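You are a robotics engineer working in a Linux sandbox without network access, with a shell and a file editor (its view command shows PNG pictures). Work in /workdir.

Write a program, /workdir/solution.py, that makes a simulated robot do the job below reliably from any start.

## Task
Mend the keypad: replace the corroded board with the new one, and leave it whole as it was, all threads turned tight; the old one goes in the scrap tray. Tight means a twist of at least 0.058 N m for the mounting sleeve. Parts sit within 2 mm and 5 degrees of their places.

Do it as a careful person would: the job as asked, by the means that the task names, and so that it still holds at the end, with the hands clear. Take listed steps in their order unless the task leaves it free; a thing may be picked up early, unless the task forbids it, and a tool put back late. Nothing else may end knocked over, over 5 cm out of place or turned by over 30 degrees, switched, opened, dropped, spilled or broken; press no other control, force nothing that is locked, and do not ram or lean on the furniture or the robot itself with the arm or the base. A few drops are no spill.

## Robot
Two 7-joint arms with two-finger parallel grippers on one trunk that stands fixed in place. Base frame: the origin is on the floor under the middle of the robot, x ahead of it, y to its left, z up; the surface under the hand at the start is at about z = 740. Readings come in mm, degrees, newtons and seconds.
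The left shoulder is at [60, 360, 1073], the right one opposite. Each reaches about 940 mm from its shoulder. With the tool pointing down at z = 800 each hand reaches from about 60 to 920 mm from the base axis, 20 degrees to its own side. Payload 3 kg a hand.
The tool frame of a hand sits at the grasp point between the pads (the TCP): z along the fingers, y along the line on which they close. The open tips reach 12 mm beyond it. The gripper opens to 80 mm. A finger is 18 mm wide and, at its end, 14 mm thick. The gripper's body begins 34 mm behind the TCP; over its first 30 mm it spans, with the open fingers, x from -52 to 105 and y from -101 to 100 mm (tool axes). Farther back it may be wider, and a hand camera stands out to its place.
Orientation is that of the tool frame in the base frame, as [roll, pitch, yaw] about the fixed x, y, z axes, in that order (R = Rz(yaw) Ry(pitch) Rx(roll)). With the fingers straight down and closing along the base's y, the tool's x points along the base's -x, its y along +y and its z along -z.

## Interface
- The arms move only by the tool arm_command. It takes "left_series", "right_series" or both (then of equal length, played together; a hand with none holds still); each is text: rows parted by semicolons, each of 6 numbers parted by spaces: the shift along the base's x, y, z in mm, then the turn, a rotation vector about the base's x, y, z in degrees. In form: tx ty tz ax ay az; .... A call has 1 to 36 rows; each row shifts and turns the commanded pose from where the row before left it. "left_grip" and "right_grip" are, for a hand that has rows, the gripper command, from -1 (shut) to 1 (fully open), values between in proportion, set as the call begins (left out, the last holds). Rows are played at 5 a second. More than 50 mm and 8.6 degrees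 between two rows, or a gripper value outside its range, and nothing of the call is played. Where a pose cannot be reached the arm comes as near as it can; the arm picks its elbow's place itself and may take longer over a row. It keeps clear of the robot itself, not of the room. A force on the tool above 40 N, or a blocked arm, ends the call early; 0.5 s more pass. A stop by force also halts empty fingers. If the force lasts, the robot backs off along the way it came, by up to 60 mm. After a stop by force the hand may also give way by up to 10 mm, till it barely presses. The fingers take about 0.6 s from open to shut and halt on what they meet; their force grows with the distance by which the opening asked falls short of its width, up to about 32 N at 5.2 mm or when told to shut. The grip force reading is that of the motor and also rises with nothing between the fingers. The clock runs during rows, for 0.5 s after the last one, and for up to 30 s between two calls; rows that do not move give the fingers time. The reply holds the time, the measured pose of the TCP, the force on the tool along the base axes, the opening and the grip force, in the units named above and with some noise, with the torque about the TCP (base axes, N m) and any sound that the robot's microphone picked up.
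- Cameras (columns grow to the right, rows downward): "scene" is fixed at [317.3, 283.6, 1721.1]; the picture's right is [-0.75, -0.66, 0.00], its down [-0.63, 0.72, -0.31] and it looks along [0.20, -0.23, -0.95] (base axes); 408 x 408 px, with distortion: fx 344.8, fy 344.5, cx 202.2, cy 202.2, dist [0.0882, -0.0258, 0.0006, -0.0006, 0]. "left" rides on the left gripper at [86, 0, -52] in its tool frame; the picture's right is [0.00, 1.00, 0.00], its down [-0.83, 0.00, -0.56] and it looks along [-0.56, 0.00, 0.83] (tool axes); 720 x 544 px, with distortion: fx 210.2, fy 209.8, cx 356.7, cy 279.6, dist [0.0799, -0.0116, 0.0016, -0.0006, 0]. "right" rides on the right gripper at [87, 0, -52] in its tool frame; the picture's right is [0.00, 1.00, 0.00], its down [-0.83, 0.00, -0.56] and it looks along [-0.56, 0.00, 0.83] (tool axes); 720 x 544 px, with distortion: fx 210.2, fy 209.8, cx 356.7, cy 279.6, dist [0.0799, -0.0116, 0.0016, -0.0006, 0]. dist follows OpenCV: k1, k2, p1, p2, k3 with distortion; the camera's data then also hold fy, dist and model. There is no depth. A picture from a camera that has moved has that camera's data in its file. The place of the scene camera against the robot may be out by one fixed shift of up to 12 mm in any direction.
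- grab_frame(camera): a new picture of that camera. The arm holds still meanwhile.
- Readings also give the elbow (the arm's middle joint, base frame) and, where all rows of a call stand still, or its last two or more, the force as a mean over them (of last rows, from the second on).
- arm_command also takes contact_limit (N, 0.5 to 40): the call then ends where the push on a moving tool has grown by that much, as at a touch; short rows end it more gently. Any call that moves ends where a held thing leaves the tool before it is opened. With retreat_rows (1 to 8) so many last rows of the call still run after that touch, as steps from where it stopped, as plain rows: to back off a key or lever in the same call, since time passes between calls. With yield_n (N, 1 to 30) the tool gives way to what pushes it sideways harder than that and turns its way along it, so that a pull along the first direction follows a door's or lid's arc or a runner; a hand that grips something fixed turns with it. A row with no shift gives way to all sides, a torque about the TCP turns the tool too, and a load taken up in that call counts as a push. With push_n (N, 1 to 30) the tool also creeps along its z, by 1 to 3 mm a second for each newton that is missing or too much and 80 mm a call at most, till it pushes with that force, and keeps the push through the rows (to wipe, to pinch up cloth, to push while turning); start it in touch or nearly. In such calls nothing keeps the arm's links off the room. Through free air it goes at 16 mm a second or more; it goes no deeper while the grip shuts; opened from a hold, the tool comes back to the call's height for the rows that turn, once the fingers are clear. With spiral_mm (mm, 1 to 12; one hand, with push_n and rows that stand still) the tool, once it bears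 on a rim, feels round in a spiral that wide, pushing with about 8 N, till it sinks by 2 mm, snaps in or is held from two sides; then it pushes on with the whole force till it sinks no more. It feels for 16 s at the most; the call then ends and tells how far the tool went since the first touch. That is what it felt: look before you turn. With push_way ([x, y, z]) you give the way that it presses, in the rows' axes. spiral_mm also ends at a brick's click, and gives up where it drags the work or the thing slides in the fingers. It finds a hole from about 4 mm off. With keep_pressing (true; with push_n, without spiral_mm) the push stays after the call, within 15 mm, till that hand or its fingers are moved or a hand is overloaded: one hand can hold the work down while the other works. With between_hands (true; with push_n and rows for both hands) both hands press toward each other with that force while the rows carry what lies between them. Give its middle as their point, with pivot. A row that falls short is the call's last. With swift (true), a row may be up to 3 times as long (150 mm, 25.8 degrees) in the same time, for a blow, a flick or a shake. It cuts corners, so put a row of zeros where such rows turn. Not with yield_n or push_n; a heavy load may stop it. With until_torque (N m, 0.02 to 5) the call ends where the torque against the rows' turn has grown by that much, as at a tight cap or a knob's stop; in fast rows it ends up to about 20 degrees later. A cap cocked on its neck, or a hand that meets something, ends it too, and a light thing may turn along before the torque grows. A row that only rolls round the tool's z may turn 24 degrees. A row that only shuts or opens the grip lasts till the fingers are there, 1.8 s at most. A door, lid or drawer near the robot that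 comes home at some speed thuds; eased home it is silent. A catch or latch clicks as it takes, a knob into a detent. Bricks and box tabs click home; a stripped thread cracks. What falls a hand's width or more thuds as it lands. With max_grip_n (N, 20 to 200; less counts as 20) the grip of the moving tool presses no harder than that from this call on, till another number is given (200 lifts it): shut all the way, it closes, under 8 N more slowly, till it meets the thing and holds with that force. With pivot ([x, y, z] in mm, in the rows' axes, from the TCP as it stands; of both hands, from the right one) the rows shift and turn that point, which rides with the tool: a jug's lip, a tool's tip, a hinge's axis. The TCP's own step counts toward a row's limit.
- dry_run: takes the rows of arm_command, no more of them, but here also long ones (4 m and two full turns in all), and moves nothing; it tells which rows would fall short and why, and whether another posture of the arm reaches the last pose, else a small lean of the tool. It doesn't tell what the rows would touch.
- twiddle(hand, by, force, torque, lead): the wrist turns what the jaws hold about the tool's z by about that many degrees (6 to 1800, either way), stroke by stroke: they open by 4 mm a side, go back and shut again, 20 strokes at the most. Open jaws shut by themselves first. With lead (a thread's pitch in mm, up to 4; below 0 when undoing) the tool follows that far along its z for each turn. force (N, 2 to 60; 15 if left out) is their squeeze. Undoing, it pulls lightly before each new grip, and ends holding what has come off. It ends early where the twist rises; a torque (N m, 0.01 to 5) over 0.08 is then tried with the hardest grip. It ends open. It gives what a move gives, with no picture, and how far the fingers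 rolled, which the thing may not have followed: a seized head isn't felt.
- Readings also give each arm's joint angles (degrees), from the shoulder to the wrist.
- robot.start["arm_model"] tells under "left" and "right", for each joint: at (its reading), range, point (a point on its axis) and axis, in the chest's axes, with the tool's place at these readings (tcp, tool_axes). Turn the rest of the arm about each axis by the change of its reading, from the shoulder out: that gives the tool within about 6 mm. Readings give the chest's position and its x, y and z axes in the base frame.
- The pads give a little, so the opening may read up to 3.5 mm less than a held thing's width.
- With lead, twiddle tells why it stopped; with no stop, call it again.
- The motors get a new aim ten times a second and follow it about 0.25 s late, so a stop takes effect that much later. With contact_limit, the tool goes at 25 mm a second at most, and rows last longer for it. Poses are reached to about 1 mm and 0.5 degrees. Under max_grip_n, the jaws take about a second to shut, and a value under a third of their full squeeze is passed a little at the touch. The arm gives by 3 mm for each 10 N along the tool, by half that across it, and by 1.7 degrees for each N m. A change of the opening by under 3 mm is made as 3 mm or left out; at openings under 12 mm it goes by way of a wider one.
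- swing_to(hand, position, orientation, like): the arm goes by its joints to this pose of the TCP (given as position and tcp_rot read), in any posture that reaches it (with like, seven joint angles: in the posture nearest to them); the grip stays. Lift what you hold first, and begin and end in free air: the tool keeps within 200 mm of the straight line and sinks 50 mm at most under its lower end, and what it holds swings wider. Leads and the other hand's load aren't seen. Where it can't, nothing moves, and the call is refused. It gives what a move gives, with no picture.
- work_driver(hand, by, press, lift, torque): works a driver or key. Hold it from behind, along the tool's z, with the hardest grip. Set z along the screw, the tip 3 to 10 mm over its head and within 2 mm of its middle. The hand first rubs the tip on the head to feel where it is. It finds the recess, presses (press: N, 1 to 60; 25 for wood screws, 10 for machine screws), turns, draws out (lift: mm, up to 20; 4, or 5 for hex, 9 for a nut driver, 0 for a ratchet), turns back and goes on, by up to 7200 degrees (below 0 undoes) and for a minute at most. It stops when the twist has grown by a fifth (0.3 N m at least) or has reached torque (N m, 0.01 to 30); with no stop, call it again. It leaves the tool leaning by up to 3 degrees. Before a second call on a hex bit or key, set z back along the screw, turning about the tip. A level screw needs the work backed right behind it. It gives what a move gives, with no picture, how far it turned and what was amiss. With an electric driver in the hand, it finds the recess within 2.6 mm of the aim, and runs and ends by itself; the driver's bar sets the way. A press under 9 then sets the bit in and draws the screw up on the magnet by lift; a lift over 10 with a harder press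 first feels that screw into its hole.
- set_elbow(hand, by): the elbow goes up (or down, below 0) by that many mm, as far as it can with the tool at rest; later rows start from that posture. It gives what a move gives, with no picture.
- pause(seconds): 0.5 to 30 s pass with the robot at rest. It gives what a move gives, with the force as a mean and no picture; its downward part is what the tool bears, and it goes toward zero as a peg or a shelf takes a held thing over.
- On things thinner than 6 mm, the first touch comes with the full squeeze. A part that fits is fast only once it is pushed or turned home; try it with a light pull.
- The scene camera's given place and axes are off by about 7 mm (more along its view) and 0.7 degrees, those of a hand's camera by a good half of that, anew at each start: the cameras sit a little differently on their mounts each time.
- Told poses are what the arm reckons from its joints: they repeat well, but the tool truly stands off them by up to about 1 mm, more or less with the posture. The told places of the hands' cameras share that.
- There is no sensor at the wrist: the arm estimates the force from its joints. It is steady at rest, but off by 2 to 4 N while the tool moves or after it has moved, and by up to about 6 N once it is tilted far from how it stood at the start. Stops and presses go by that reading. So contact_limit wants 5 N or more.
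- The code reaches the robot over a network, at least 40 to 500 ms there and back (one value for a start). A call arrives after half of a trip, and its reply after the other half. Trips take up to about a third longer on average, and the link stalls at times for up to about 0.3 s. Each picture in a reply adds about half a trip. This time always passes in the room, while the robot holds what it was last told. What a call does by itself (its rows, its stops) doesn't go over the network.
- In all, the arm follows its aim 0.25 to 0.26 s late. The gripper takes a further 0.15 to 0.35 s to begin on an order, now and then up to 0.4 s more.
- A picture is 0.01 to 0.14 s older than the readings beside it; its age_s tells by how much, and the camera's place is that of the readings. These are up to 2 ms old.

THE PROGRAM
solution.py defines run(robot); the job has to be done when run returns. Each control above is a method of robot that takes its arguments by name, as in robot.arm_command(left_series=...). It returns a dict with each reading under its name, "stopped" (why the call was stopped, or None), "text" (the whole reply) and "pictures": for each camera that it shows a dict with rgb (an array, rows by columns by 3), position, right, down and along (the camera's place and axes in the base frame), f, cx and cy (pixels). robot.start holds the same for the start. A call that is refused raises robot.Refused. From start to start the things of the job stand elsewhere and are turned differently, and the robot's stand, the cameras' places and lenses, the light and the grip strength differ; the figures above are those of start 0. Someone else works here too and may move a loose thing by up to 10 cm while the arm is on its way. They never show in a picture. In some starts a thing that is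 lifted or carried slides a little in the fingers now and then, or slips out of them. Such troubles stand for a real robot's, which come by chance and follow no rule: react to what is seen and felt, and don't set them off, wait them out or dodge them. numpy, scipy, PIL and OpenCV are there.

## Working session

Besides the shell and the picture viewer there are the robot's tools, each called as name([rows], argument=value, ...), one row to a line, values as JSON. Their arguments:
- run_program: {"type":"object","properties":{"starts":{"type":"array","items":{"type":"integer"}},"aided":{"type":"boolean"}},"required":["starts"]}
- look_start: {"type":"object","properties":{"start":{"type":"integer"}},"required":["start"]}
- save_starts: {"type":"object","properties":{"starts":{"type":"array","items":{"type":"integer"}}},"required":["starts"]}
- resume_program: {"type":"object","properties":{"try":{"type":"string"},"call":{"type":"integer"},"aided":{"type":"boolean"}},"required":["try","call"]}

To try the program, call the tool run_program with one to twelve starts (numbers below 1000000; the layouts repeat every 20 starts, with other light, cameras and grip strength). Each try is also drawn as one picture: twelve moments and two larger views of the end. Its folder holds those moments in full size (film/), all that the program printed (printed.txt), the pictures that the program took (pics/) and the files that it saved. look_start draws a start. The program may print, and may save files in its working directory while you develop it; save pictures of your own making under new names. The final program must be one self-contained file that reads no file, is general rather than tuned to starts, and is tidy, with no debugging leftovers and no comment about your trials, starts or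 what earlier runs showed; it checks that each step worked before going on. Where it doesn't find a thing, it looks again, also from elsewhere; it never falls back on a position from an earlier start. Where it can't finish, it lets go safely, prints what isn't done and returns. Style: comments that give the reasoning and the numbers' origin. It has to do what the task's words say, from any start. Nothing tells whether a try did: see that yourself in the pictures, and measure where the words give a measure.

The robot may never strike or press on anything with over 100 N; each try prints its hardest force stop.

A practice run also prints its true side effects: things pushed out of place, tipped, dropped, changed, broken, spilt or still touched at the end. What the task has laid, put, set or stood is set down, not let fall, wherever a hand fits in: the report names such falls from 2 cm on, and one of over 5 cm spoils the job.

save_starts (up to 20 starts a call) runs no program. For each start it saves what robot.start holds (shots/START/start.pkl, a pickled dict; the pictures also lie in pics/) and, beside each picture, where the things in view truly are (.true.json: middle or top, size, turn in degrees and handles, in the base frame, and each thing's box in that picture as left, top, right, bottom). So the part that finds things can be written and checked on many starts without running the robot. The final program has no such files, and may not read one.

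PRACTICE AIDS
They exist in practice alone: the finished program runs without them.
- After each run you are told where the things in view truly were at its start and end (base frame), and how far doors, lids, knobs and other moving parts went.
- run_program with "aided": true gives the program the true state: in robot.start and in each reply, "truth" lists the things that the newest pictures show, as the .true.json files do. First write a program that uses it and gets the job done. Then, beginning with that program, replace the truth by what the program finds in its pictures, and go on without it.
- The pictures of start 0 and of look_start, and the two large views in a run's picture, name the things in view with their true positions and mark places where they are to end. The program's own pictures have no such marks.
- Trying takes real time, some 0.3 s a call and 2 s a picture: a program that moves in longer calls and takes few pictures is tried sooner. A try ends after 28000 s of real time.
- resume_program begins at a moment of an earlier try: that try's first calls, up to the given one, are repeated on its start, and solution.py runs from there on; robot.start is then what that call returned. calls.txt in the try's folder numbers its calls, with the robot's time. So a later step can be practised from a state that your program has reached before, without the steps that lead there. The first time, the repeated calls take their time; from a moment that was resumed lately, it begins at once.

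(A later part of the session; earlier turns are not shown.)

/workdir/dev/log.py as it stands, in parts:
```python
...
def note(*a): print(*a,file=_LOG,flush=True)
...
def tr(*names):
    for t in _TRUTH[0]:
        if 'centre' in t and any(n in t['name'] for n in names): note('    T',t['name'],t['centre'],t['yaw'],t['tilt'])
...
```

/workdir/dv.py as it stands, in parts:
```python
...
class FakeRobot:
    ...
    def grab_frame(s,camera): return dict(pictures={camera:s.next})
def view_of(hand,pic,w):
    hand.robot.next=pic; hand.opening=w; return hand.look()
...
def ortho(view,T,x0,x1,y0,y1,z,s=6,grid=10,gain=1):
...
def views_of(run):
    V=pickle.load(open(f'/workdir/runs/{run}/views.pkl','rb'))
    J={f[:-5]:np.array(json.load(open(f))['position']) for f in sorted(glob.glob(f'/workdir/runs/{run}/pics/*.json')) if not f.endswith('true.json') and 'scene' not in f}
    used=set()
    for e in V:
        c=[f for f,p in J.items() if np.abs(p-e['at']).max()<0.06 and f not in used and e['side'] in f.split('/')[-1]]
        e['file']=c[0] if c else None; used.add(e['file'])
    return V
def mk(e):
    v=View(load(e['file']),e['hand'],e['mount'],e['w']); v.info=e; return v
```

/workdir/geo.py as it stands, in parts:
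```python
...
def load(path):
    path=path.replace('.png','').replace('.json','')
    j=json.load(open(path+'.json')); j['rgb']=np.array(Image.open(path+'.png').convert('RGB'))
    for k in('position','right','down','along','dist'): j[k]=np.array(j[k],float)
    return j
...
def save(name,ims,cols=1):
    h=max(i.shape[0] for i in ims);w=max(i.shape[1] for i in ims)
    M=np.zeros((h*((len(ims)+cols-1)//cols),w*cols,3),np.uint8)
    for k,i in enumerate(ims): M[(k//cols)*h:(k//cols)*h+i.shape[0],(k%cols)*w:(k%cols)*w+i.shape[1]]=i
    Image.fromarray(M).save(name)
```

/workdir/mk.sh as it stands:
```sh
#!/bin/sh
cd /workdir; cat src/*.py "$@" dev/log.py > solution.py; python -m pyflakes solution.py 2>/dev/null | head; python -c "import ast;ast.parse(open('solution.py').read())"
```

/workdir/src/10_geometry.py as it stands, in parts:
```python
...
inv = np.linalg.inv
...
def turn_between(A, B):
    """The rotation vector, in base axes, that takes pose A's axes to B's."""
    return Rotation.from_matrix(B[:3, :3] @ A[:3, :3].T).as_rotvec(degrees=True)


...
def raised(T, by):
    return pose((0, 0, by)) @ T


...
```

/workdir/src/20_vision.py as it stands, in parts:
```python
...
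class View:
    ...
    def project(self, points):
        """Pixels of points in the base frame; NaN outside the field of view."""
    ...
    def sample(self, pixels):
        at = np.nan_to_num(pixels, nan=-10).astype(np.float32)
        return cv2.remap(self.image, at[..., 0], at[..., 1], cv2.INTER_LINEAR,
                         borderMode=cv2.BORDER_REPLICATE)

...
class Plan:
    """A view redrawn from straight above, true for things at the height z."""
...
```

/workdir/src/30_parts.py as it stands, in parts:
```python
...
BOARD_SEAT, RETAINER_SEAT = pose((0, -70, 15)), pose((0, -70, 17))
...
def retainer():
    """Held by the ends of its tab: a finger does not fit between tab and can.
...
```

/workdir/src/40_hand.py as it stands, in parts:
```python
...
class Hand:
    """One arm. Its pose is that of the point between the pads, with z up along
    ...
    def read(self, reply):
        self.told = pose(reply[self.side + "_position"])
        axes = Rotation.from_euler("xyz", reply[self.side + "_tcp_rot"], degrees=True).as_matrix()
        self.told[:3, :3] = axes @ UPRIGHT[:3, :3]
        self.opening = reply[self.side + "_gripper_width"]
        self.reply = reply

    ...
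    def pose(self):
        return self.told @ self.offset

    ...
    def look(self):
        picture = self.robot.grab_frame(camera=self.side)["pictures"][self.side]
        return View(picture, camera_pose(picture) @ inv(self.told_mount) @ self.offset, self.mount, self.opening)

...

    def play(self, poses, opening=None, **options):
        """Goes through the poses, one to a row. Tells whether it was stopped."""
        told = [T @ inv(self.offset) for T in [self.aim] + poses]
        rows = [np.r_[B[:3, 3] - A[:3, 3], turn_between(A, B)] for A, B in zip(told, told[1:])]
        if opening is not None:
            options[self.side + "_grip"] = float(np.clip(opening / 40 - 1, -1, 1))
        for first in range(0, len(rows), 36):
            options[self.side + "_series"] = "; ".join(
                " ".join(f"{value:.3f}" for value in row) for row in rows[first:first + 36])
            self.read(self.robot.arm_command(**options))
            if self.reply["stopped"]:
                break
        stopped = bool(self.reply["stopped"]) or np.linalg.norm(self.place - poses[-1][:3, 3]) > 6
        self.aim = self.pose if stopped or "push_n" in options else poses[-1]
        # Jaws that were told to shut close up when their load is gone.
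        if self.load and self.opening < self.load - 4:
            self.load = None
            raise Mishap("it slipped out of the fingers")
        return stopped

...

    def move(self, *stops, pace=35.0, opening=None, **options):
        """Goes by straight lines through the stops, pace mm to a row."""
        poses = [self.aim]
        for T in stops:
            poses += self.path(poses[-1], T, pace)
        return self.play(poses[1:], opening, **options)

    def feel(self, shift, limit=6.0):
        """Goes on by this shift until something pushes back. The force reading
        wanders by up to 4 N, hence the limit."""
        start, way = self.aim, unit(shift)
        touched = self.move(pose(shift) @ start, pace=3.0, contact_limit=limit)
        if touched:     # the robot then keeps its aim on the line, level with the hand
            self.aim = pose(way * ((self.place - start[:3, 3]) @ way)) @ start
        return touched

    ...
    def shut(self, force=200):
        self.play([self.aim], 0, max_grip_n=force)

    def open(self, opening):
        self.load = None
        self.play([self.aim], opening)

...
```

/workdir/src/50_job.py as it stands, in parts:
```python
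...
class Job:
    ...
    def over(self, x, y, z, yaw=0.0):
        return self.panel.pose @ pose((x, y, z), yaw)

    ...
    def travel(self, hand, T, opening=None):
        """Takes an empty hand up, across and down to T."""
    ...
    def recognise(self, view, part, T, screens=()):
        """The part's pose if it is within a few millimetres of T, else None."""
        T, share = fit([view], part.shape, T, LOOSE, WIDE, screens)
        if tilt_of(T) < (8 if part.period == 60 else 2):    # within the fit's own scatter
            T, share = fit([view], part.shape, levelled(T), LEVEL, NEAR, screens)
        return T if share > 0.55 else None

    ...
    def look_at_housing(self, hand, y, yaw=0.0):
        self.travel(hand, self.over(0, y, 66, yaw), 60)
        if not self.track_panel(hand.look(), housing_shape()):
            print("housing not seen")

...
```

```bash
cd /workdir && python - <<'E'
s=open('src/40_hand.py').read()
old=s[s.index("        stopped = bool(self.reply"):s.index("        # Jaws that were told to shut")]
new='''        stopped = bool(self.reply["stopped"]) or np.linalg.norm(self.place - poses[-1][:3, 3]) > 8
        self.aim = self.pose if stopped or "push_n" in options else poses[-1]
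        # The robot's own aim creeps away from this one, at each opening of the jaws
        # for instance. What exceeds the arm's 0.4 mm of scatter is taken over, but
        # not while the hand may be held back by something.
        if free:
            off, turn = self.place - self.aim[:3, 3], turn_between(self.aim, self.pose)
            self.aim = self.aim.copy()
            self.aim[:3, 3] += off - np.clip(off, -0.4, 0.4)
            self.aim[:3, :3] = pose(turn=turn - np.clip(turn, -0.3, 0.3))[:3, :3] @ self.aim[:3, :3]
'''
s=s.replace(old,new).replace("def play(self, poses, opening=None, **options):","def play(self, poses, opening=None, free=False, **options):")
s=s.replace("def move(self, *stops, pace=35.0, opening=None, **options):","def move(self, *stops, pace=35.0, opening=None, free=True, **options):").replace("return self.play(poses[1:], opening, **options)","return self.play(poses[1:], opening, free, **options)")
s=s.replace("pace=3.0, contact_limit=limit)","pace=3.0, free=False, contact_limit=limit)")
open('src/40_hand.py','w').write(s)
E
cat > dev/resume.py <<'E'


# ======== dev resume
def restore(robot,path):
    st=pickle.load(open(path,'rb')); init=Hand.__init__
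    def bare(self,robot,side): vars(self).update(st['hands'][side]); self.robot=robot; self.read(robot.start)
    Hand.__init__=bare; job=Job(robot); Hand.__init__=init
    for p in(job.panel,job.tray,job.plate,job.retainer,job.new,job.old,*job.sleeves.values()): p.pose=st['parts'][p.name]
    job.working=st['working'] and getattr(job,st['working'])
    return job
def dry(hand,*stops):
    told=[T@inv(hand.offset) for T in (hand.aim,)+stops]
    rows=[np.r_[B[:3,3]-A[:3,3],turn_between(A,B)] for A,B in zip(told,told[1:])]
    r=hand.robot._r.dry_run(**{hand.side+'_series':'; '.join(' '.join('%.3f'%v for v in row) for row in rows)})
    return r['text']
E
cat > dev/x2.py <<'E'

def run(robot):
    job=restore(robot,'/workdir/runs/009_start3/state_162.pkl'); L,R=job.left,job.right
    job.look_at_housing(R,-70)
    job.retainer.pose=job.panel.pose@RETAINER_SEAT
    job.retainer.grasps=[(pose((-2,24.5,13.3),90),22)]
    job.travel(R,job.retainer.pose@pose((-2,24.5,13.3+28),90),28)
    job.retainer.pose=job.recognise(R.look(),job.retainer,job.retainer.pose)
    R.move(job.retainer.pose@pose((-2,24.5,13.3+13),90)); R.feel((0,0,-13),8); R.shut()
    for tilt in (0,10,20):
        at=lambda y,z:job.over(0,y,z)@pose(turn=(-tilt,0,0))@pose(yaw=-90)
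        L.move(at(220,110),opening=58)
        note(tilt,dry(L,at(160,60),*[at(y,45) for y in range(130,-10,-10)]))
    tilt=15
    L.move(at(100,70)); L.look(); robot.grab_frame(camera='scene')
E
./mk.sh dev/trace.py dev/resume.py dev/x2.py; ls runs/009_start3/*.pkl
```

```text
runs/009_start3/state_0.pkl
runs/009_start3/state_144.pkl
runs/009_start3/state_162.pkl
runs/009_start3/state_28.pkl
runs/009_start3/state_85.pkl
runs/009_start3/views.pkl
```

resume_program(try="009_start3", call=162, aided=true)

```text
start 3: the program ran to its end; ended at 303 s after 19 calls; force stops 0; side effects: keypad retainer is still touched; picture: runs/010_start3/film.png
truly, at the start (base frame, mm): new board middle [486.0, -88.0, 746.0], turned 156.0 degrees; panel back plate middle [645.0, 100.0, 776.0], turned -90.0 degrees; mounting sleeve middle [645.0, 212.0, 784.0], turned -90.0 degrees; mounting sleeve middle [645.0, -32.0, 784.0], turned -90.0 degrees; scrap tray top [635.0, 390.0, 743.0], turned -90.0 degrees; spares rest middle [615.0, -165.0, 746.0], turned -90.0 degrees; returned keypad panel middle [645.0, 100.0, 766.0], turned -90.0 degrees; scrap tray middle [635.0, 390.0, 754.0], turned -90.0 degrees
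truly, at the end (base frame, mm): new board middle [486.0, -88.0, 746.0], turned 156.0 degrees; panel back plate middle [500.0, 117.0, 748.0], turned -90.0 degrees; board retainer middle [644.0, 30.0, 762.0], turned -90.0 degrees; mounting sleeve middle [558.0, 282.0, 755.0], turned -150.0 degrees; mounting sleeve middle [559.0, -46.0, 755.0], turned 150.0 degrees; corroded board middle [644.0, 30.0, 761.0], turned -90.0 degrees; returned keypad panel middle [644.0, 100.0, 766.0], turned -90.0 degrees; scrap tray middle [635.0, 390.0, 754.0], turned -90.0 degrees; spares rest middle [615.0, -165.0, 746.0], turned -90.0 degrees; keypad leaflet middle [905.0, 93.0, 873.0], turned -74.0 degrees
```

```bash
cd /workdir && cut -c1-900 runs/010_start3/log.txt | sed -n '8,80p'; ls runs/010_start3/pics
```

```text
7 look 1  r
   ## recognise retainer exp [645.48  28.77 757.71] y0.14 t[0. 0.] got [645.38  29.58 758.03] y0.08 t[-0.  0.] q0.85 T([645.0, 30.0, 762.0], 0.0, 0)
8 t289 move r r1  [642.3, 53.0, 784.4] y90.1 w 27.7 g 0.1 F [-1.0, 0.9, 0.3] M [-0.16, 0.08, 0.11] 
9 t291 move<feel r r5 {'contact_limit': 8} [642.3, 52.8, 772.5] y90.1 w 27.7 g 0.0 F [-1.5, -0.6, 1.9] M [0.0, -0.05, -0.08] ["stopped in row 5 (right hand): the force on the tool changed by as much as was asked; the commanded pose now lies on the row's line, as far along as the tool got"]
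10 t293 shut r r1 {'max_grip_n': 200, 'right_grip': -1.0} [642.4, 52.8, 772.6] y90.1 w 21.1 g 39.0 F [-1.6, -0.7, 1.3] M [0.01, -0.08, -0.06] 
11 t297 move l r12 {'left_grip': 0.45} [643.9, 319.9, 850.7] y-90.1 w 57.6 g 0.0 F [-0.3, 1.6, 0.8] M [-0.2, -0.19, 0.01] 
0 left hand would fall short: row 11, 12, 13, 14, 15 (row 11: the arm would meet the other arm; short by 9.0 mm and 0.0 degrees; no clear posture reaches the last pose from here; it does with the tool turned by [-21.0, -21.0, 0.0] degrees about the base axes)
12 t298 move l r2 {'left_grip': 0.45} [643.4, 319.7, 850.5] y-90.2 w 57.6 g 0.0 F [0.3, 1.2, 0.0] M [0.1, -0.1, 0.06] 
10 left hand would fall short: row 13, 14, 15 (row 13: the arm would meet the other arm; short by 10.0 mm and 0.0 degrees; no clear posture reaches the last pose from here; it does with the tool turned by [-11.0, -10.0, 2.0] degrees about the base axes)
13 t300 move l r2 {'left_grip': 0.45} [644.3, 320.0, 850.3] y-90.3 w 57.6 g 0.1 F [0.3, -0.3, 0.5] M [0.09, -0.01, 0.07] 
20 every row is in reach
14 t302 move l r4  [644.8, 200.4, 810.1] y-89.9 w 57.6 g 0.0 F [1.0, 0.4, 0.9] M [0.09, 0.02, 0.06] 
15 look 2  l
197_left.json
197_left.png
201_right.json
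201_right.png
204_right.json
204_right.png
216_left.json
216_left.png
217_scene.json
217_scene.png
```

View /workdir/runs/010_start3/film.png

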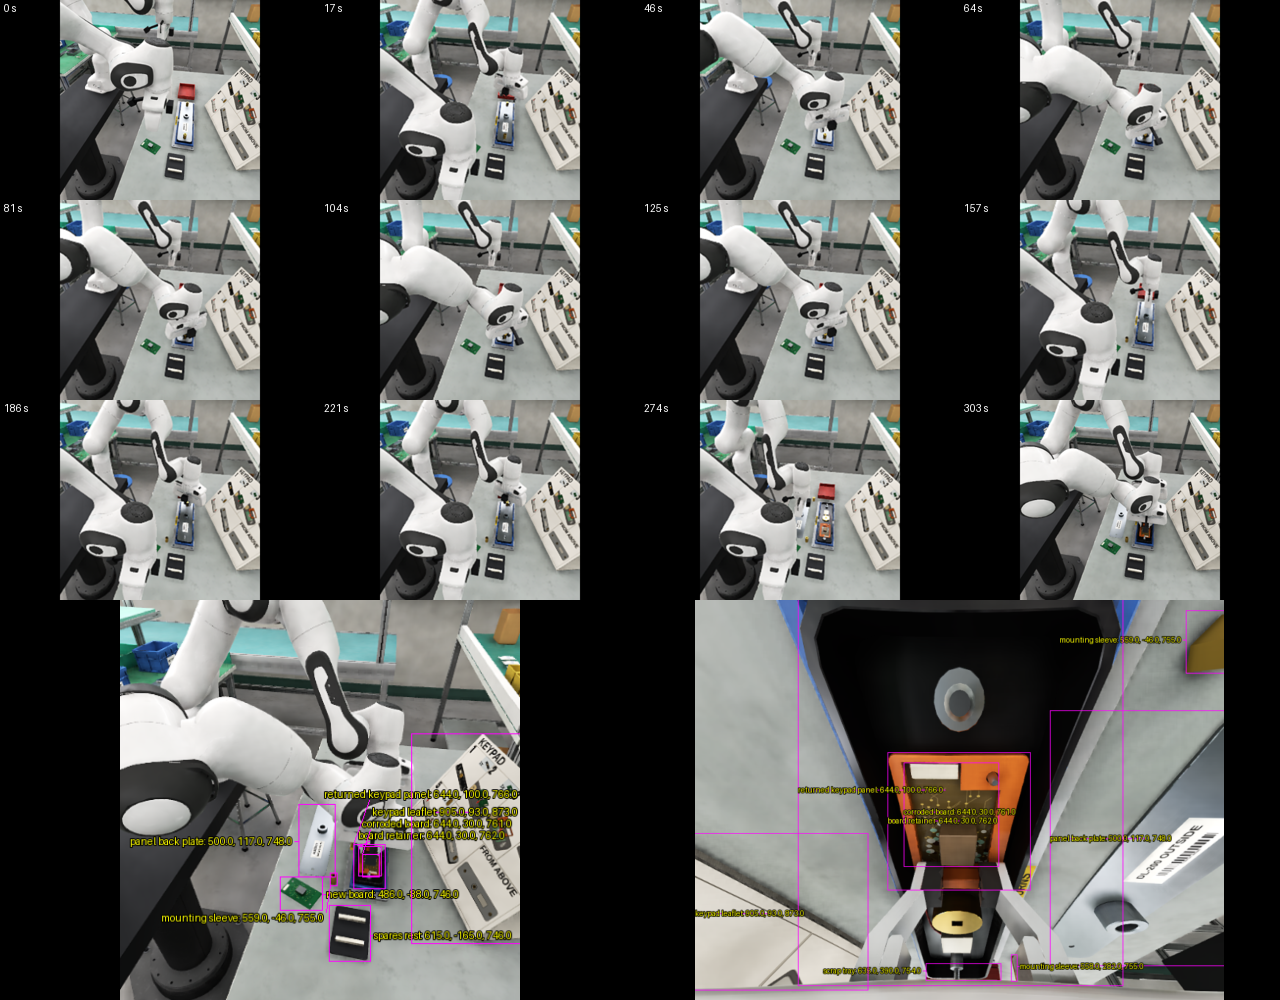

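```bash
cd /workdir && cat > dev/x2.py <<'E'

def run(robot):
    job=restore(robot,'/workdir/runs/009_start3/state_162.pkl'); L,R=job.left,job.right
    def both(h): r=h.reply; note('      L',r['left_position'],r['left_wrist_force'],'R',r['right_position'],r['right_wrist_force'],r['right_moment'])
    job.look_at_housing(R,-70)
    job.retainer.pose=job.panel.pose@RETAINER_SEAT
    job.travel(R,job.retainer.pose@pose((-2,24.5,13.3+28),90),28)
    at=lambda y,z:job.over(0,y,z)@pose(turn=(-15,0,0))@pose(yaw=-90)
    L.move(at(200,100),at(60,75),at(28,55),opening=56); L.look()
    L.feel((0,0,-25),6); both(L); L.look()
    L.play([L.aim]*5,push_n=25,push_way=[0,0,-1],keep_pressing=True); both(L)
    job.retainer.pose=job.recognise(R.look(),job.retainer,job.retainer.pose)
    R.move(job.retainer.pose@pose((-2,24.5,13.3+13),90)); R.feel((0,0,-12),8); R.shut(); both(R)
    z0=R.aim
    for k in range(16):
        R.move(raised(R.aim,1.0),free=False); both(R)
        if 'pop' in R.reply['text']: break
    R.look(); tr('retainer','panel','corroded')
    R.move(raised(z0,5),free=False); both(R)
    for k in range(18):
        R.move(raised(R.aim,-1.0),free=False); both(R)
        if 'click' in R.reply['text']: break
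    R.look(); tr('retainer','panel','corroded')
    R.move(z0,free=False); both(R)
    R.move(raised(z0,18),pace=3,free=False); both(R)
    R.look(); tr('retainer','panel','corroded')
E
./mk.sh dev/trace.py dev/resume.py dev/x2.py
```

```text
(no output)
```

resume_program(try="009_start3", call=162, aided=true)

```text
start 3: the program ran to its end; ended at 338 s after 49 calls; force stops 1, the hardest at 40 N; side effects: keypad housing is still touched; keypad worn is still touched; picture: runs/011_start3/film.png
truly, at the start (base frame, mm): new board middle [486.0, -88.0, 746.0], turned 156.0 degrees; panel back plate middle [645.0, 100.0, 776.0], turned -90.0 degrees; mounting sleeve middle [645.0, 212.0, 784.0], turned -90.0 degrees; mounting sleeve middle [645.0, -32.0, 784.0], turned -90.0 degrees; scrap tray top [635.0, 390.0, 743.0], turned -90.0 degrees; spares rest middle [615.0, -165.0, 746.0], turned -90.0 degrees; returned keypad panel middle [645.0, 100.0, 766.0], turned -90.0 degrees; scrap tray middle [635.0, 390.0, 754.0], turned -90.0 degrees
truly, at the end (base frame, mm): new board middle [486.0, -88.0, 746.0], turned 156.0 degrees; panel back plate middle [500.0, 117.0, 748.0], turned -90.0 degrees; board retainer middle [644.0, 30.0, 772.0], turned -90.0 degrees; mounting sleeve middle [558.0, 282.0, 755.0], turned -150.0 degrees; mounting sleeve middle [559.0, -46.0, 755.0], turned 150.0 degrees; corroded board middle [643.0, 29.0, 771.0], turned -90.0 degrees; returned keypad panel middle [644.0, 100.0, 766.0], turned -90.0 degrees; spares rest middle [615.0, -165.0, 746.0], turned -90.0 degrees; keypad leaflet middle [905.0, 93.0, 873.0], turned -74.0 degrees; scrap tray middle [635.0, 390.0, 754.0], turned -90.0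 degrees
```

```bash
cd /workdir && sed -n '5,200p' runs/011_start3/log.txt | sed -E 's/^([0-9]+) t[0-9]+ move r r1  .* M \[[^]]*\] /\1 /' | cut -c1-260 | awk 'NF>1'
```

```text
   ## track_panel True [645.32  99.06 740.67] y0.21 t[0. 0.] q0.79
5 t284 move<travel r r1  [644.2, 28.9, 828.6] y0.2 w 59.9 g 0.1 F [1.3, 1.0, -2.1] M [-0.17, 0.2, -0.08] 
6 t287 move<travel r r13 {'right_grip': -0.3} [642.6, 52.4, 799.7] y90.1 w 27.7 g 0.0 F [0.3, 0.1, -0.5] M [-0.05, 0.21, 0.01] 
7 t293 move l r21 {'left_grip': 0.4} [648.0, 133.2, 797.4] y-89.9 w 55.7 g 0.1 F [-0.7, 15.8, 7.3] M [-1.21, -0.02, -0.19] 
8 look 1  l
9 t296 move<feel l r9 {'contact_limit': 6} [648.4, 131.5, 782.6] y-90.0 w 55.7 g 0.1 F [1.4, 1.5, 2.2] M [-0.05, 0.14, -0.07] ["stopped in row 8 (left hand): the force on the tool changed by as much as was asked (hand on the other arm); the commanded pose now 
      L [648.4, 131.5, 782.6] [1.4, 1.5, 2.2] R [644.4, 43.0, 793.1] [-0.5, 0.8, -0.5] [-0.2, -0.08, -0.01]
10 look 2  l
11 t298  l r5 {'push_n': 25, 'push_way': [0, 0, -1], 'keep_pressing': True} [648.6, 132.2, 782.0] y-90.2 w 55.9 g 1.1 F [-6.9, 4.2, 23.7] M [0.0, 0.23, -0.06] 
      L [648.6, 132.2, 782.0] [-6.9, 4.2, 23.7] R [643.3, 43.3, 793.2] [-0.7, -0.3, -0.5] [-0.12, -0.08, -0.01]
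12 look 3  r
   ## recognise retainer exp [645.58  29.06 757.67] y0.21 t[0. 0.] got [645.74  29.21 758.21] y0.05 t[ 0. -0.] q0.79 T([645.0, 30.0, 762.0], 0.0, 0)
14 t302 move<feel r r4 {'contact_limit': 8} [643.8, 43.2, 772.4] y90.0 w 27.7 g 0.1 F [0.1, -2.5, 2.3] M [0.06, 0.0, 0.06] ["stopped in row 4 (right hand): the force on the tool changed by as much as was asked (hand on the other arm); the commanded pose now li
15 t303 shut r r1 {'max_grip_n': 200, 'right_grip': -1.0} [644.7, 43.2, 772.8] y90.0 w 17.1 g 39.2 F [3.1, -1.3, 1.0] M [-0.08, 0.05, 0.09] 
      L [648.5, 132.1, 782.0] [-8.2, 4.3, 26.1] R [644.7, 43.2, 772.8] [3.1, -1.3, 1.0] [-0.08, 0.05, 0.09]
      L [648.5, 132.1, 782.0] [-8.2, 4.3, 26.2] R [644.6, 43.3, 772.8] [2.0, -2.0, -0.1] [-0.05, 0.05, 0.06]
      L [648.5, 132.1, 782.0] [-8.2, 4.3, 26.5] R [644.6, 43.2, 772.9] [3.3, 0.4, -2.3] [-0.05, 0.0, 0.06]
      L [648.5, 132.1, 782.0] [-7.4, 4.1, 24.2] R [644.7, 43.2, 772.9] [4.2, 1.1, -4.0] [-0.05, 0.08, 0.06]
      L [648.5, 132.1, 782.0] [-7.5, 4.1, 24.5] R [644.7, 43.2, 772.9] [5.1, 1.8, -6.2] [-0.03, 0.03, 0.06]
      L [648.5, 132.1, 782.0] [-7.8, 4.2, 24.8] R [644.7, 43.2, 772.9] [6.0, 2.5, -8.3] [-0.01, 0.0, 0.05]
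      L [648.5, 132.1, 782.1] [-7.8, 4.2, 24.8] R [644.6, 43.2, 773.0] [6.3, 0.9, -9.6] [-0.01, -0.01, 0.08]
      L [648.5, 132.1, 782.0] [-7.9, 4.1, 25.0] R [644.6, 43.2, 773.0] [7.7, 3.9, -12.0] [0.0, -0.02, 0.07]
      L [648.5, 132.1, 782.0] [-8.3, 4.2, 25.1] R [644.6, 43.2, 773.0] [8.1, 2.4, -13.5] [0.04, -0.02, 0.05]
      L [648.5, 132.1, 782.0] [-8.1, 4.2, 25.0] R [644.6, 43.2, 773.0] [9.3, 5.2, -16.0] [0.01, -0.05, 0.05]
25 ['heard: pop', 'stops so far: 1, the hardest at 40 N', 'stopped in row 1 (left hand): the force on the tool passed its limit at 40 N (the readings are from after the stop); the commanded pose is now the measured one']
      L [649.3, 132.4, 782.6] [1.4, 0.7, 0.2] R [644.5, 43.5, 777.0] [0.5, 1.3, -0.4] [-0.15, 0.18, -0.04]
26 look 4  r
    T panel back plate [500.0, 117.0, 748.0] -90.0 0
    T board retainer [646.0, 30.0, 767.0] -90.0 2
    T corroded board [645.0, 30.0, 766.0] -90.0 2
    T returned keypad panel [645.0, 100.0, 766.0] -90.0 0
27 ['stops so far: 1, the hardest at 40 N']
      L [649.2, 132.5, 782.4] [1.1, 0.7, 2.1] R [643.9, 43.6, 778.1] [2.3, 2.7, -0.3] [-0.27, 0.18, -0.12]
28 ['stops so far: 1, the hardest at 40 N']
      L [649.2, 132.5, 782.4] [0.9, 0.6, 1.7] R [644.2, 43.6, 776.6] [1.8, 1.5, 0.9] [-0.16, 0.09, -0.08]
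29 ['stops so far: 1, the hardest at 40 N']
      L [649.2, 132.5, 782.4] [0.8, 0.7, 1.9] R [644.2, 43.7, 775.4] [1.9, 0.6, 1.0] [-0.07, 0.15, -0.03]
30 ['stops so far: 1, the hardest at 40 N']
      L [649.2, 132.5, 782.4] [0.8, 0.7, 2.1] R [644.2, 43.6, 775.5] [1.7, 0.6, 0.9] [-0.07, 0.13, -0.03]
31 ['stops so far: 1, the hardest at 40 N']
      L [649.2, 132.5, 782.4] [0.8, 0.7, 2.0] R [644.1, 43.4, 774.5] [2.0, 0.6, 0.9] [-0.02, 0.23, 0.0]
32 ['stops so far: 1, the hardest at 40 N']
      L [649.3, 132.5, 782.4] [0.9, 0.7, 2.0] R [644.3, 43.7, 773.7] [1.9, 0.8, 1.8] [-0.01, 0.2, 0.04]
33 ['stops so far: 1, the hardest at 40 N']
      L [649.3, 132.5, 782.5] [0.9, 1.1, 2.4] R [644.4, 43.7, 773.6] [2.1, 1.1, 3.1] [-0.07, 0.22, 0.06]
34 ['stops so far: 1, the hardest at 40 N']
      L [649.5, 132.6, 782.5] [1.6, 0.9, 1.6] R [644.4, 43.7, 773.4] [1.3, 0.5, 5.8] [-0.07, 0.27, 0.03]
35 ['stops so far: 1, the hardest at 40 N']
      L [649.5, 132.6, 782.5] [2.5, 1.1, 1.4] R [644.4, 43.8, 773.3] [1.1, 0.0, 8.0] [-0.11, 0.31, 0.04]
36 ['stops so far: 1, the hardest at 40 N']
      L [649.5, 132.7, 782.5] [2.6, 1.7, 2.0] R [644.6, 43.9, 773.3] [-0.9, -1.4, 10.3] [0.06, 0.34, 0.04]
37 ['stops so far: 1, the hardest at 40 N']
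      L [649.4, 132.7, 782.6] [2.7, 1.3, 1.3] R [644.6, 43.9, 773.3] [1.7, 0.1, 10.4] [-0.07, 0.34, 0.05]
38 ['stops so far: 1, the hardest at 40 N']
      L [649.4, 132.7, 782.5] [2.7, 2.1, 2.6] R [644.7, 43.9, 773.2] [0.3, -1.5, 14.2] [-0.17, 0.43, 0.04]
39 ['stops so far: 1, the hardest at 40 N']
      L [649.3, 132.7, 782.5] [2.5, 1.6, 1.6] R [644.7, 43.9, 773.2] [0.4, -1.2, 14.8] [-0.12, 0.42, 0.04]
40 ['stops so far: 1, the hardest at 40 N']
      L [649.3, 132.6, 782.6] [1.6, 1.9, 1.9] R [644.5, 44.0, 773.1] [-1.0, -2.2, 17.8] [-0.06, 0.54, 0.01]
41 ['stops so far: 1, the hardest at 40 N']
      L [649.2, 132.6, 782.6] [2.3, 1.8, 1.4] R [644.6, 44.0, 773.0] [-1.0, -2.3, 18.3] [-0.12, 0.46, 0.01]
42 ['stops so far: 1, the hardest at 40 N']
      L [649.2, 132.6, 782.6] [2.4, 1.5, 0.7] R [644.7, 44.0, 772.9] [-2.2, -3.2, 19.6] [-0.04, 0.44, 0.07]
43 ['stops so far: 1, the hardest at 40 N']
      L [649.1, 132.6, 782.6] [2.1, 1.7, 0.7] R [644.8, 44.1, 772.8] [-2.6, -3.7, 21.1] [0.1, 0.48, 0.1]
44 ['stops so far: 1, the hardest at 40 N']
      L [649.1, 132.6, 782.7] [2.2, 1.6, 1.0] R [644.9, 44.1, 772.8] [-4.3, -4.8, 24.3] [-0.06, 0.58, 0.14]
45 ['stops so far: 1, the hardest at 40 N']
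      L [649.1, 132.6, 782.7] [2.7, 1.5, 0.7] R [645.0, 44.2, 772.7] [-5.6, -6.0, 27.0] [-0.07, 0.59, 0.06]
46 look 5  r
    T panel back plate [500.0, 117.0, 748.0] -90.0 0
    T board retainer [646.0, 31.0, 763.0] -90.0 0
    T corroded board [645.0, 31.0, 761.0] -90.0 0
    T returned keypad panel [645.0, 101.0, 766.0] -90.0 0
47 ['stops so far: 1, the hardest at 40 N']
      L [649.1, 132.6, 782.6] [0.4, 1.4, 1.6] R [644.8, 44.2, 772.7] [1.5, 1.1, 14.5] [-0.18, 0.38, 0.03]
48 t337 move r r6  [643.0, 43.0, 782.9] y90.2 w 17.1 g 38.7 F [-0.4, 0.9, -1.5] M [-0.2, -0.28, 0.08] ['stops so far: 1, the hardest at 40 N']
      L [649.3, 132.3, 782.4] [0.9, 0.4, 2.9] R [643.0, 43.0, 782.9] [-0.4, 0.9, -1.5] [-0.2, -0.28, 0.08]
49 look 6  r
    T panel back plate [500.0, 117.0, 748.0] -90.0 0
    T board retainer [644.0, 30.0, 772.0] -90.0 1
    T corroded board [643.0, 29.0, 771.0] -90.0 1
    T returned keypad panel [644.0, 100.0, 766.0] -90.0 0
```

```bash
cd /workdir && ls runs/011_start3/pics runs/011_start3/film; python - <<'E'
from dv import *
import glob
f=sorted(glob.glob('runs/011_start3/pics/*left.png'))+sorted(glob.glob('runs/010_start3/pics/*left.png'))
ims=[np.array(Image.open(x).convert('RGB')) for x in (f[1],f[-1])]
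g=sorted(glob.glob('runs/011_start3/film/*'))
ims.append(cv2.resize(np.array(Image.open('runs/010_start3/pics/217_scene.png').convert('RGB'))[120:300,170:370],None,fx=3.6,fy=3.02,interpolation=cv2.INTER_CUBIC))
ims.append(np.array(Image.open('start0/pics/000_right.png').convert('RGB')))
save('pics/a.png',ims,2)
E
```

```text
runs/011_start3/film:
00_274s.png
01_274s.png
02_293s.png
03_293s.png
04_293s.png
05_309s.png
06_309s.png
07_325s.png
08_325s.png
09_325s.png
10_338s.png
11_338s.png

runs/011_start3/pics:
198_left.json
198_left.png
202_right.json
202_right.png
207_left.json
207_left.png
209_left.json
209_left.png
211_right.json
211_right.png
226_right.json
226_right.png
247_right.json
247_right.png
250_right.json
250_right.png
```

View /workdir/pics/a.png

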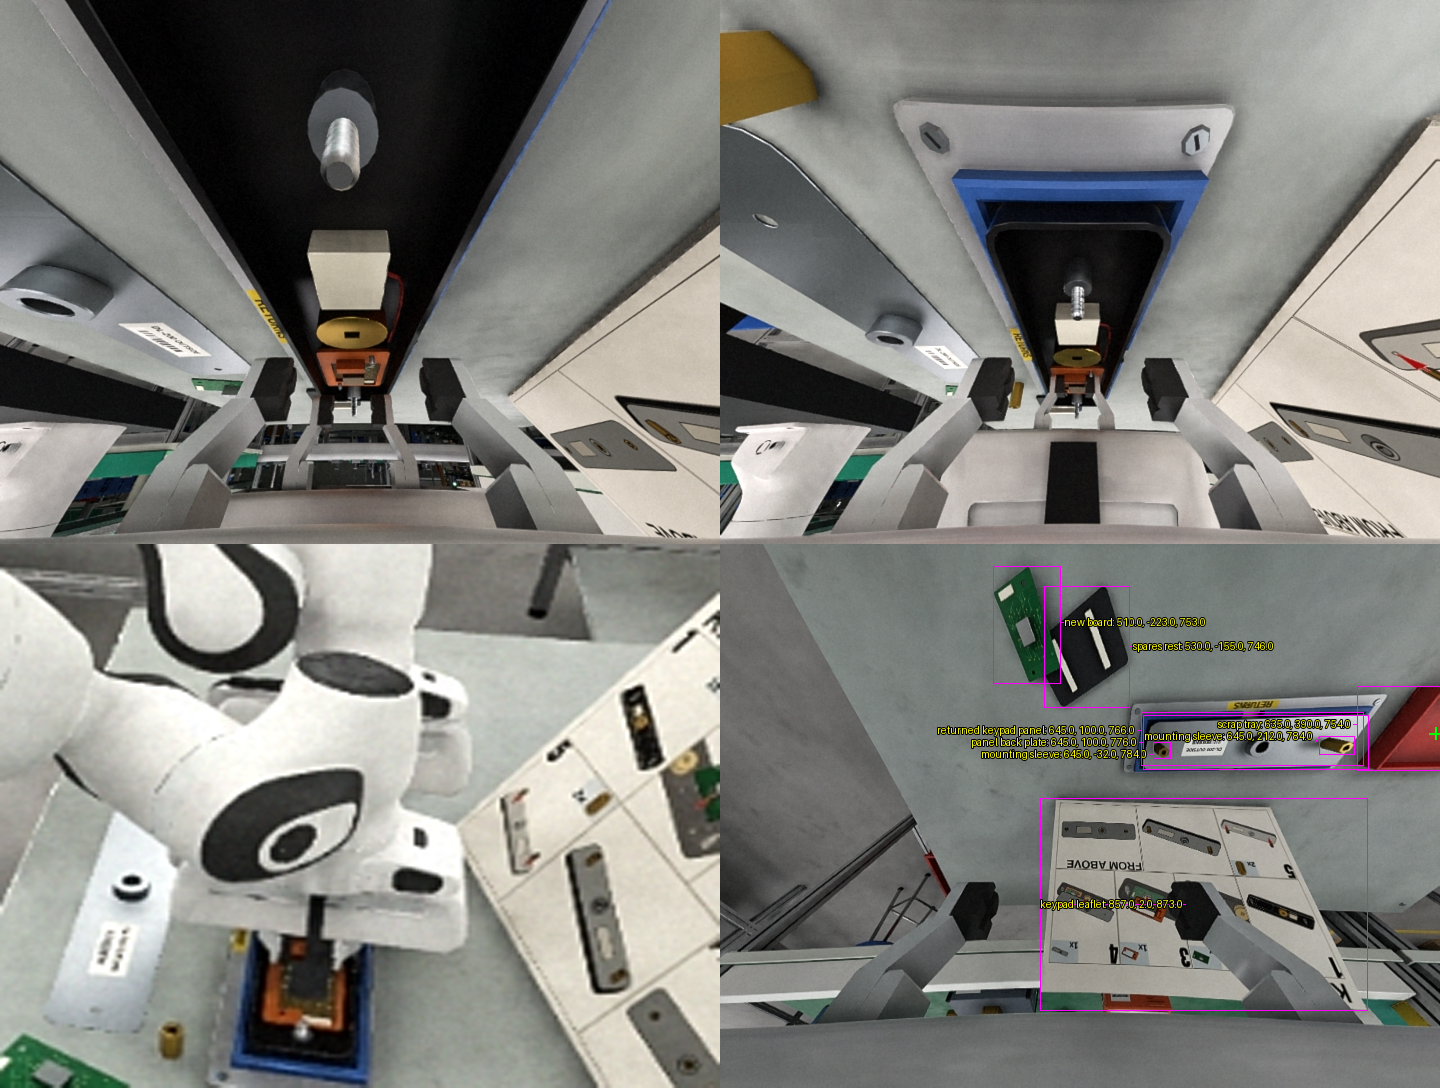

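```bash
cd /workdir && cat > t18.py <<'E'
from dv import *
ims=[]
for run in('009_start0','009_start3'):
    V=views_of(run)
    for e in [e for e in V if e['tag'].startswith('free_spot')][2:4]:
        v=mk(e); p=Plan(v,740)
        im=np.clip(v.sample(v.project(p.points)),0,255).astype(np.uint8)
        bare=p.seen&(p.saturation<0.25)&(p.value>70)&(p.value<195)
        im2=im.copy(); im2[~bare]=(im2[~bare]*0.5+np.array([127,0,127])).astype(np.uint8)
        for i in(im,im2): ims.append(cv2.resize(i[100:300,140:560][::-1,::-1],None,fx=2.2,fy=2.2))
save('pics/a.png',ims,2)
E
python t18.py
```

```text
(no output)
```

View /workdir/pics/a.png

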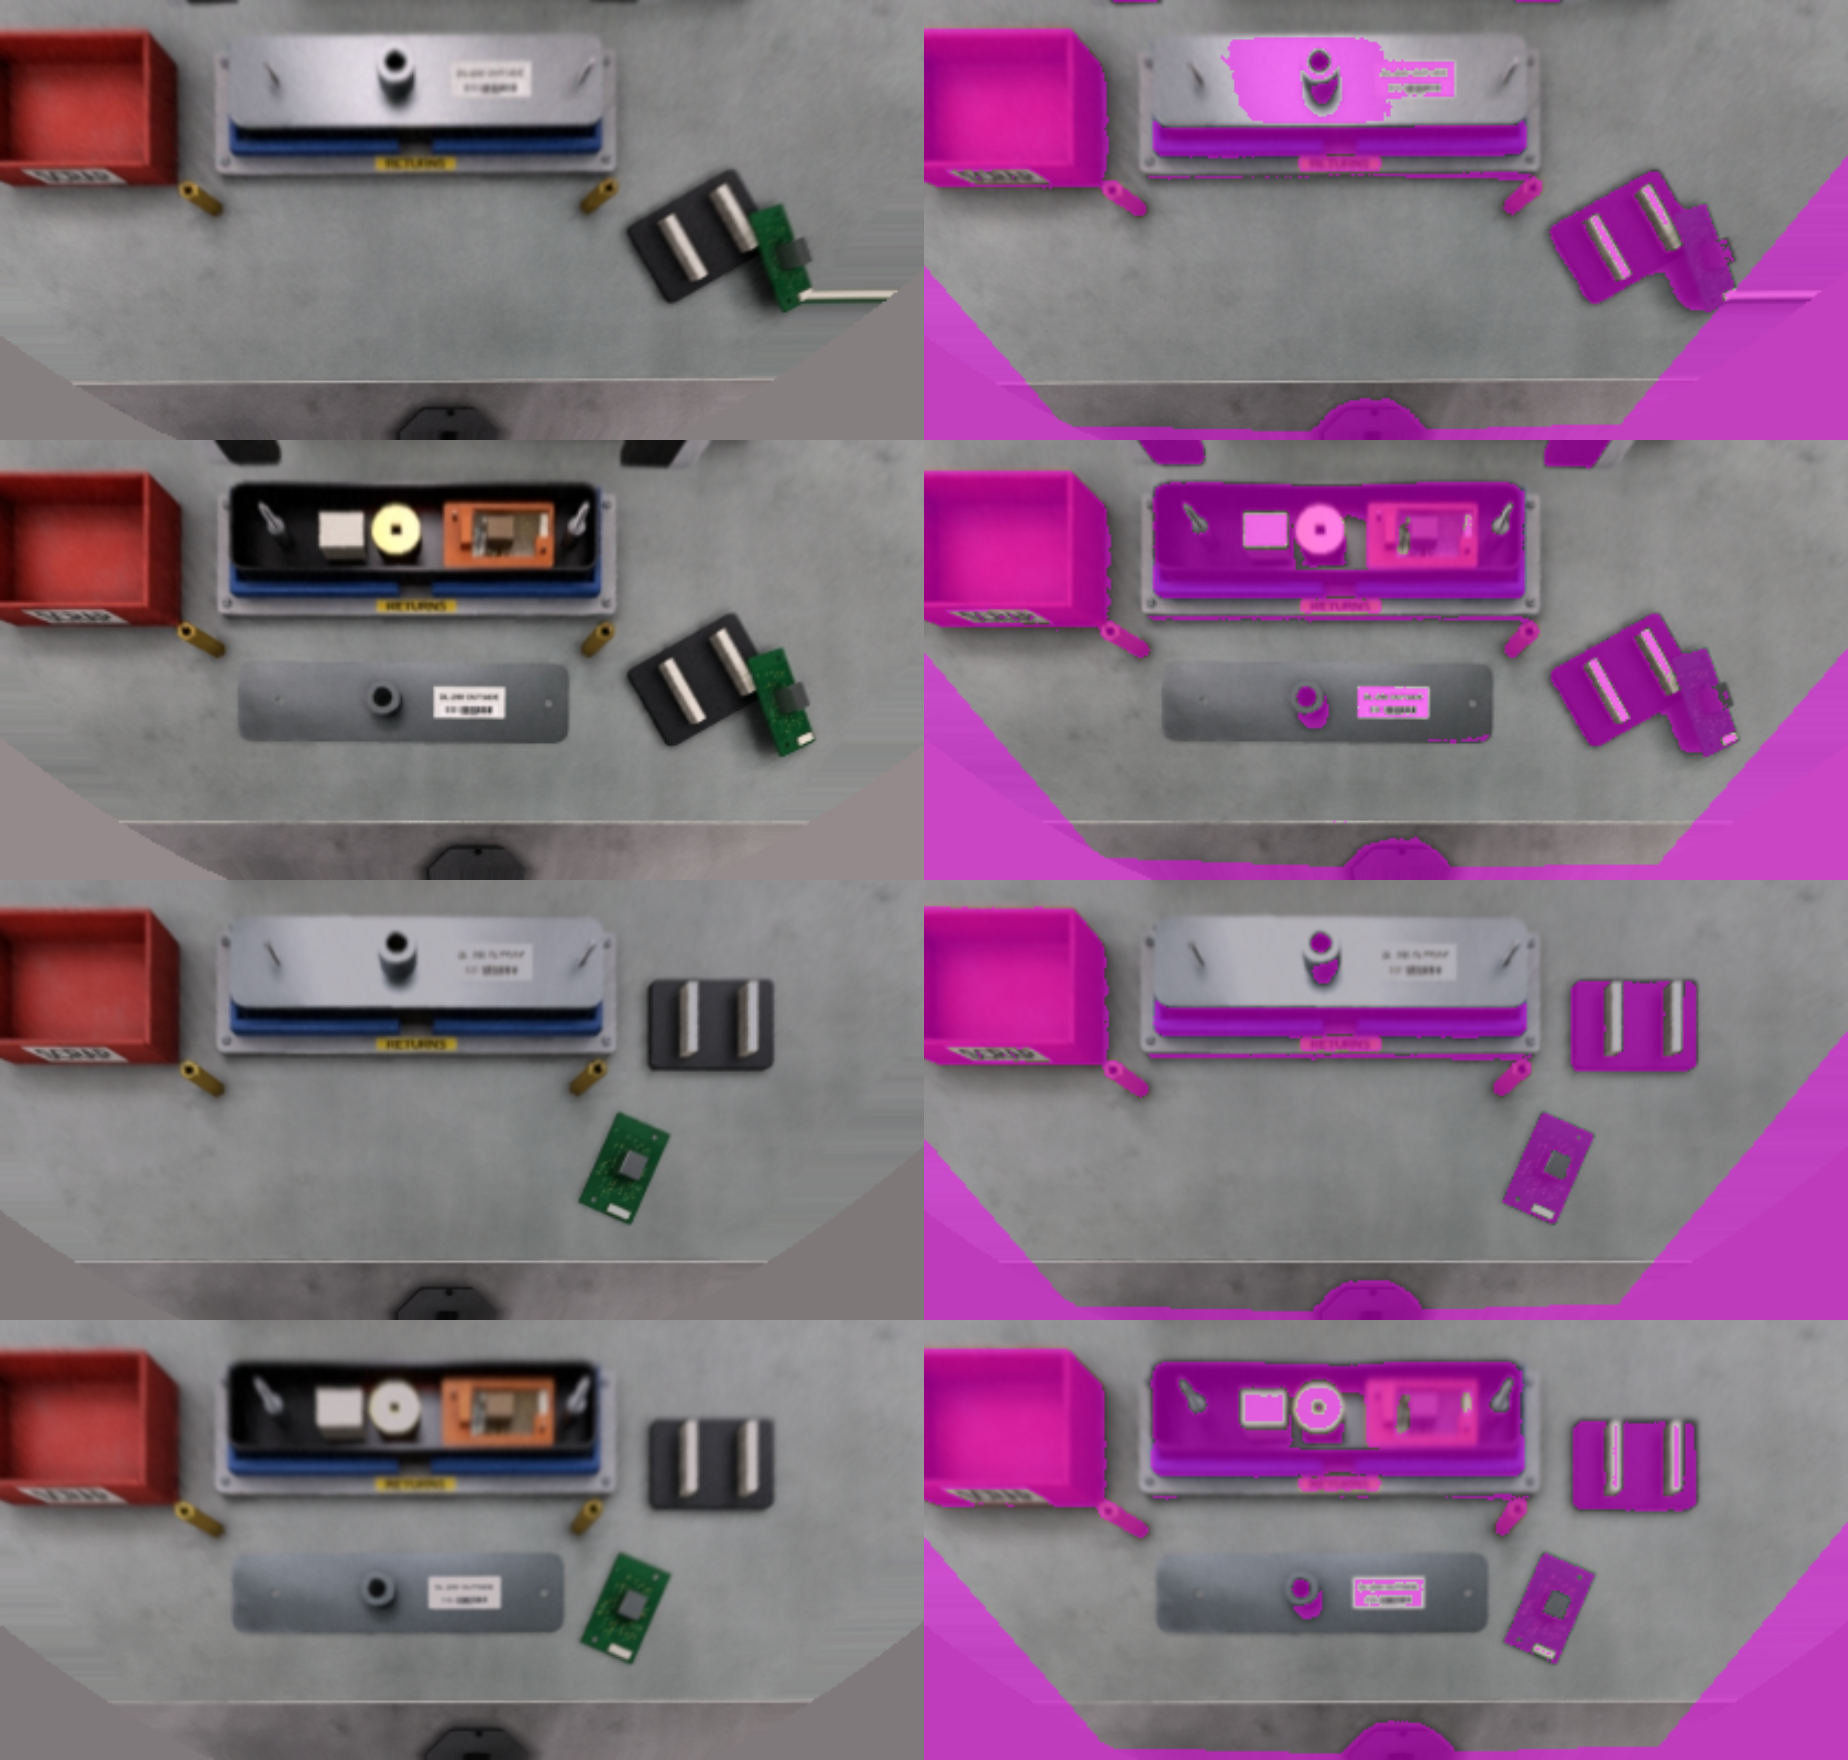

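```bash
cd /workdir && cat > t19.py <<'E'
from dv import *
ims=[]
for s in (0,2,7,11,13,17):
    st=pickle.load(open(f'shots/{s}/start.pkl','rb')); h=Hand(FakeRobot(st),'left')
    v=view_of(h,st['pictures']['left'],80)
    th=json.load(open(f'shots/{s}/pics/000_left.true.json'))['things']; c=[t['centre'] for t in th if t['name']=='scrap tray' and 'centre' in t][0]
    ims.append(ortho(v,pose((c[0]+10,c[1]-290,740)),-300,120,-100,600,0,s=1,grid=100))
save('pics/a.png',ims,3)
E
python t19.py
```

```text
(no output)
```

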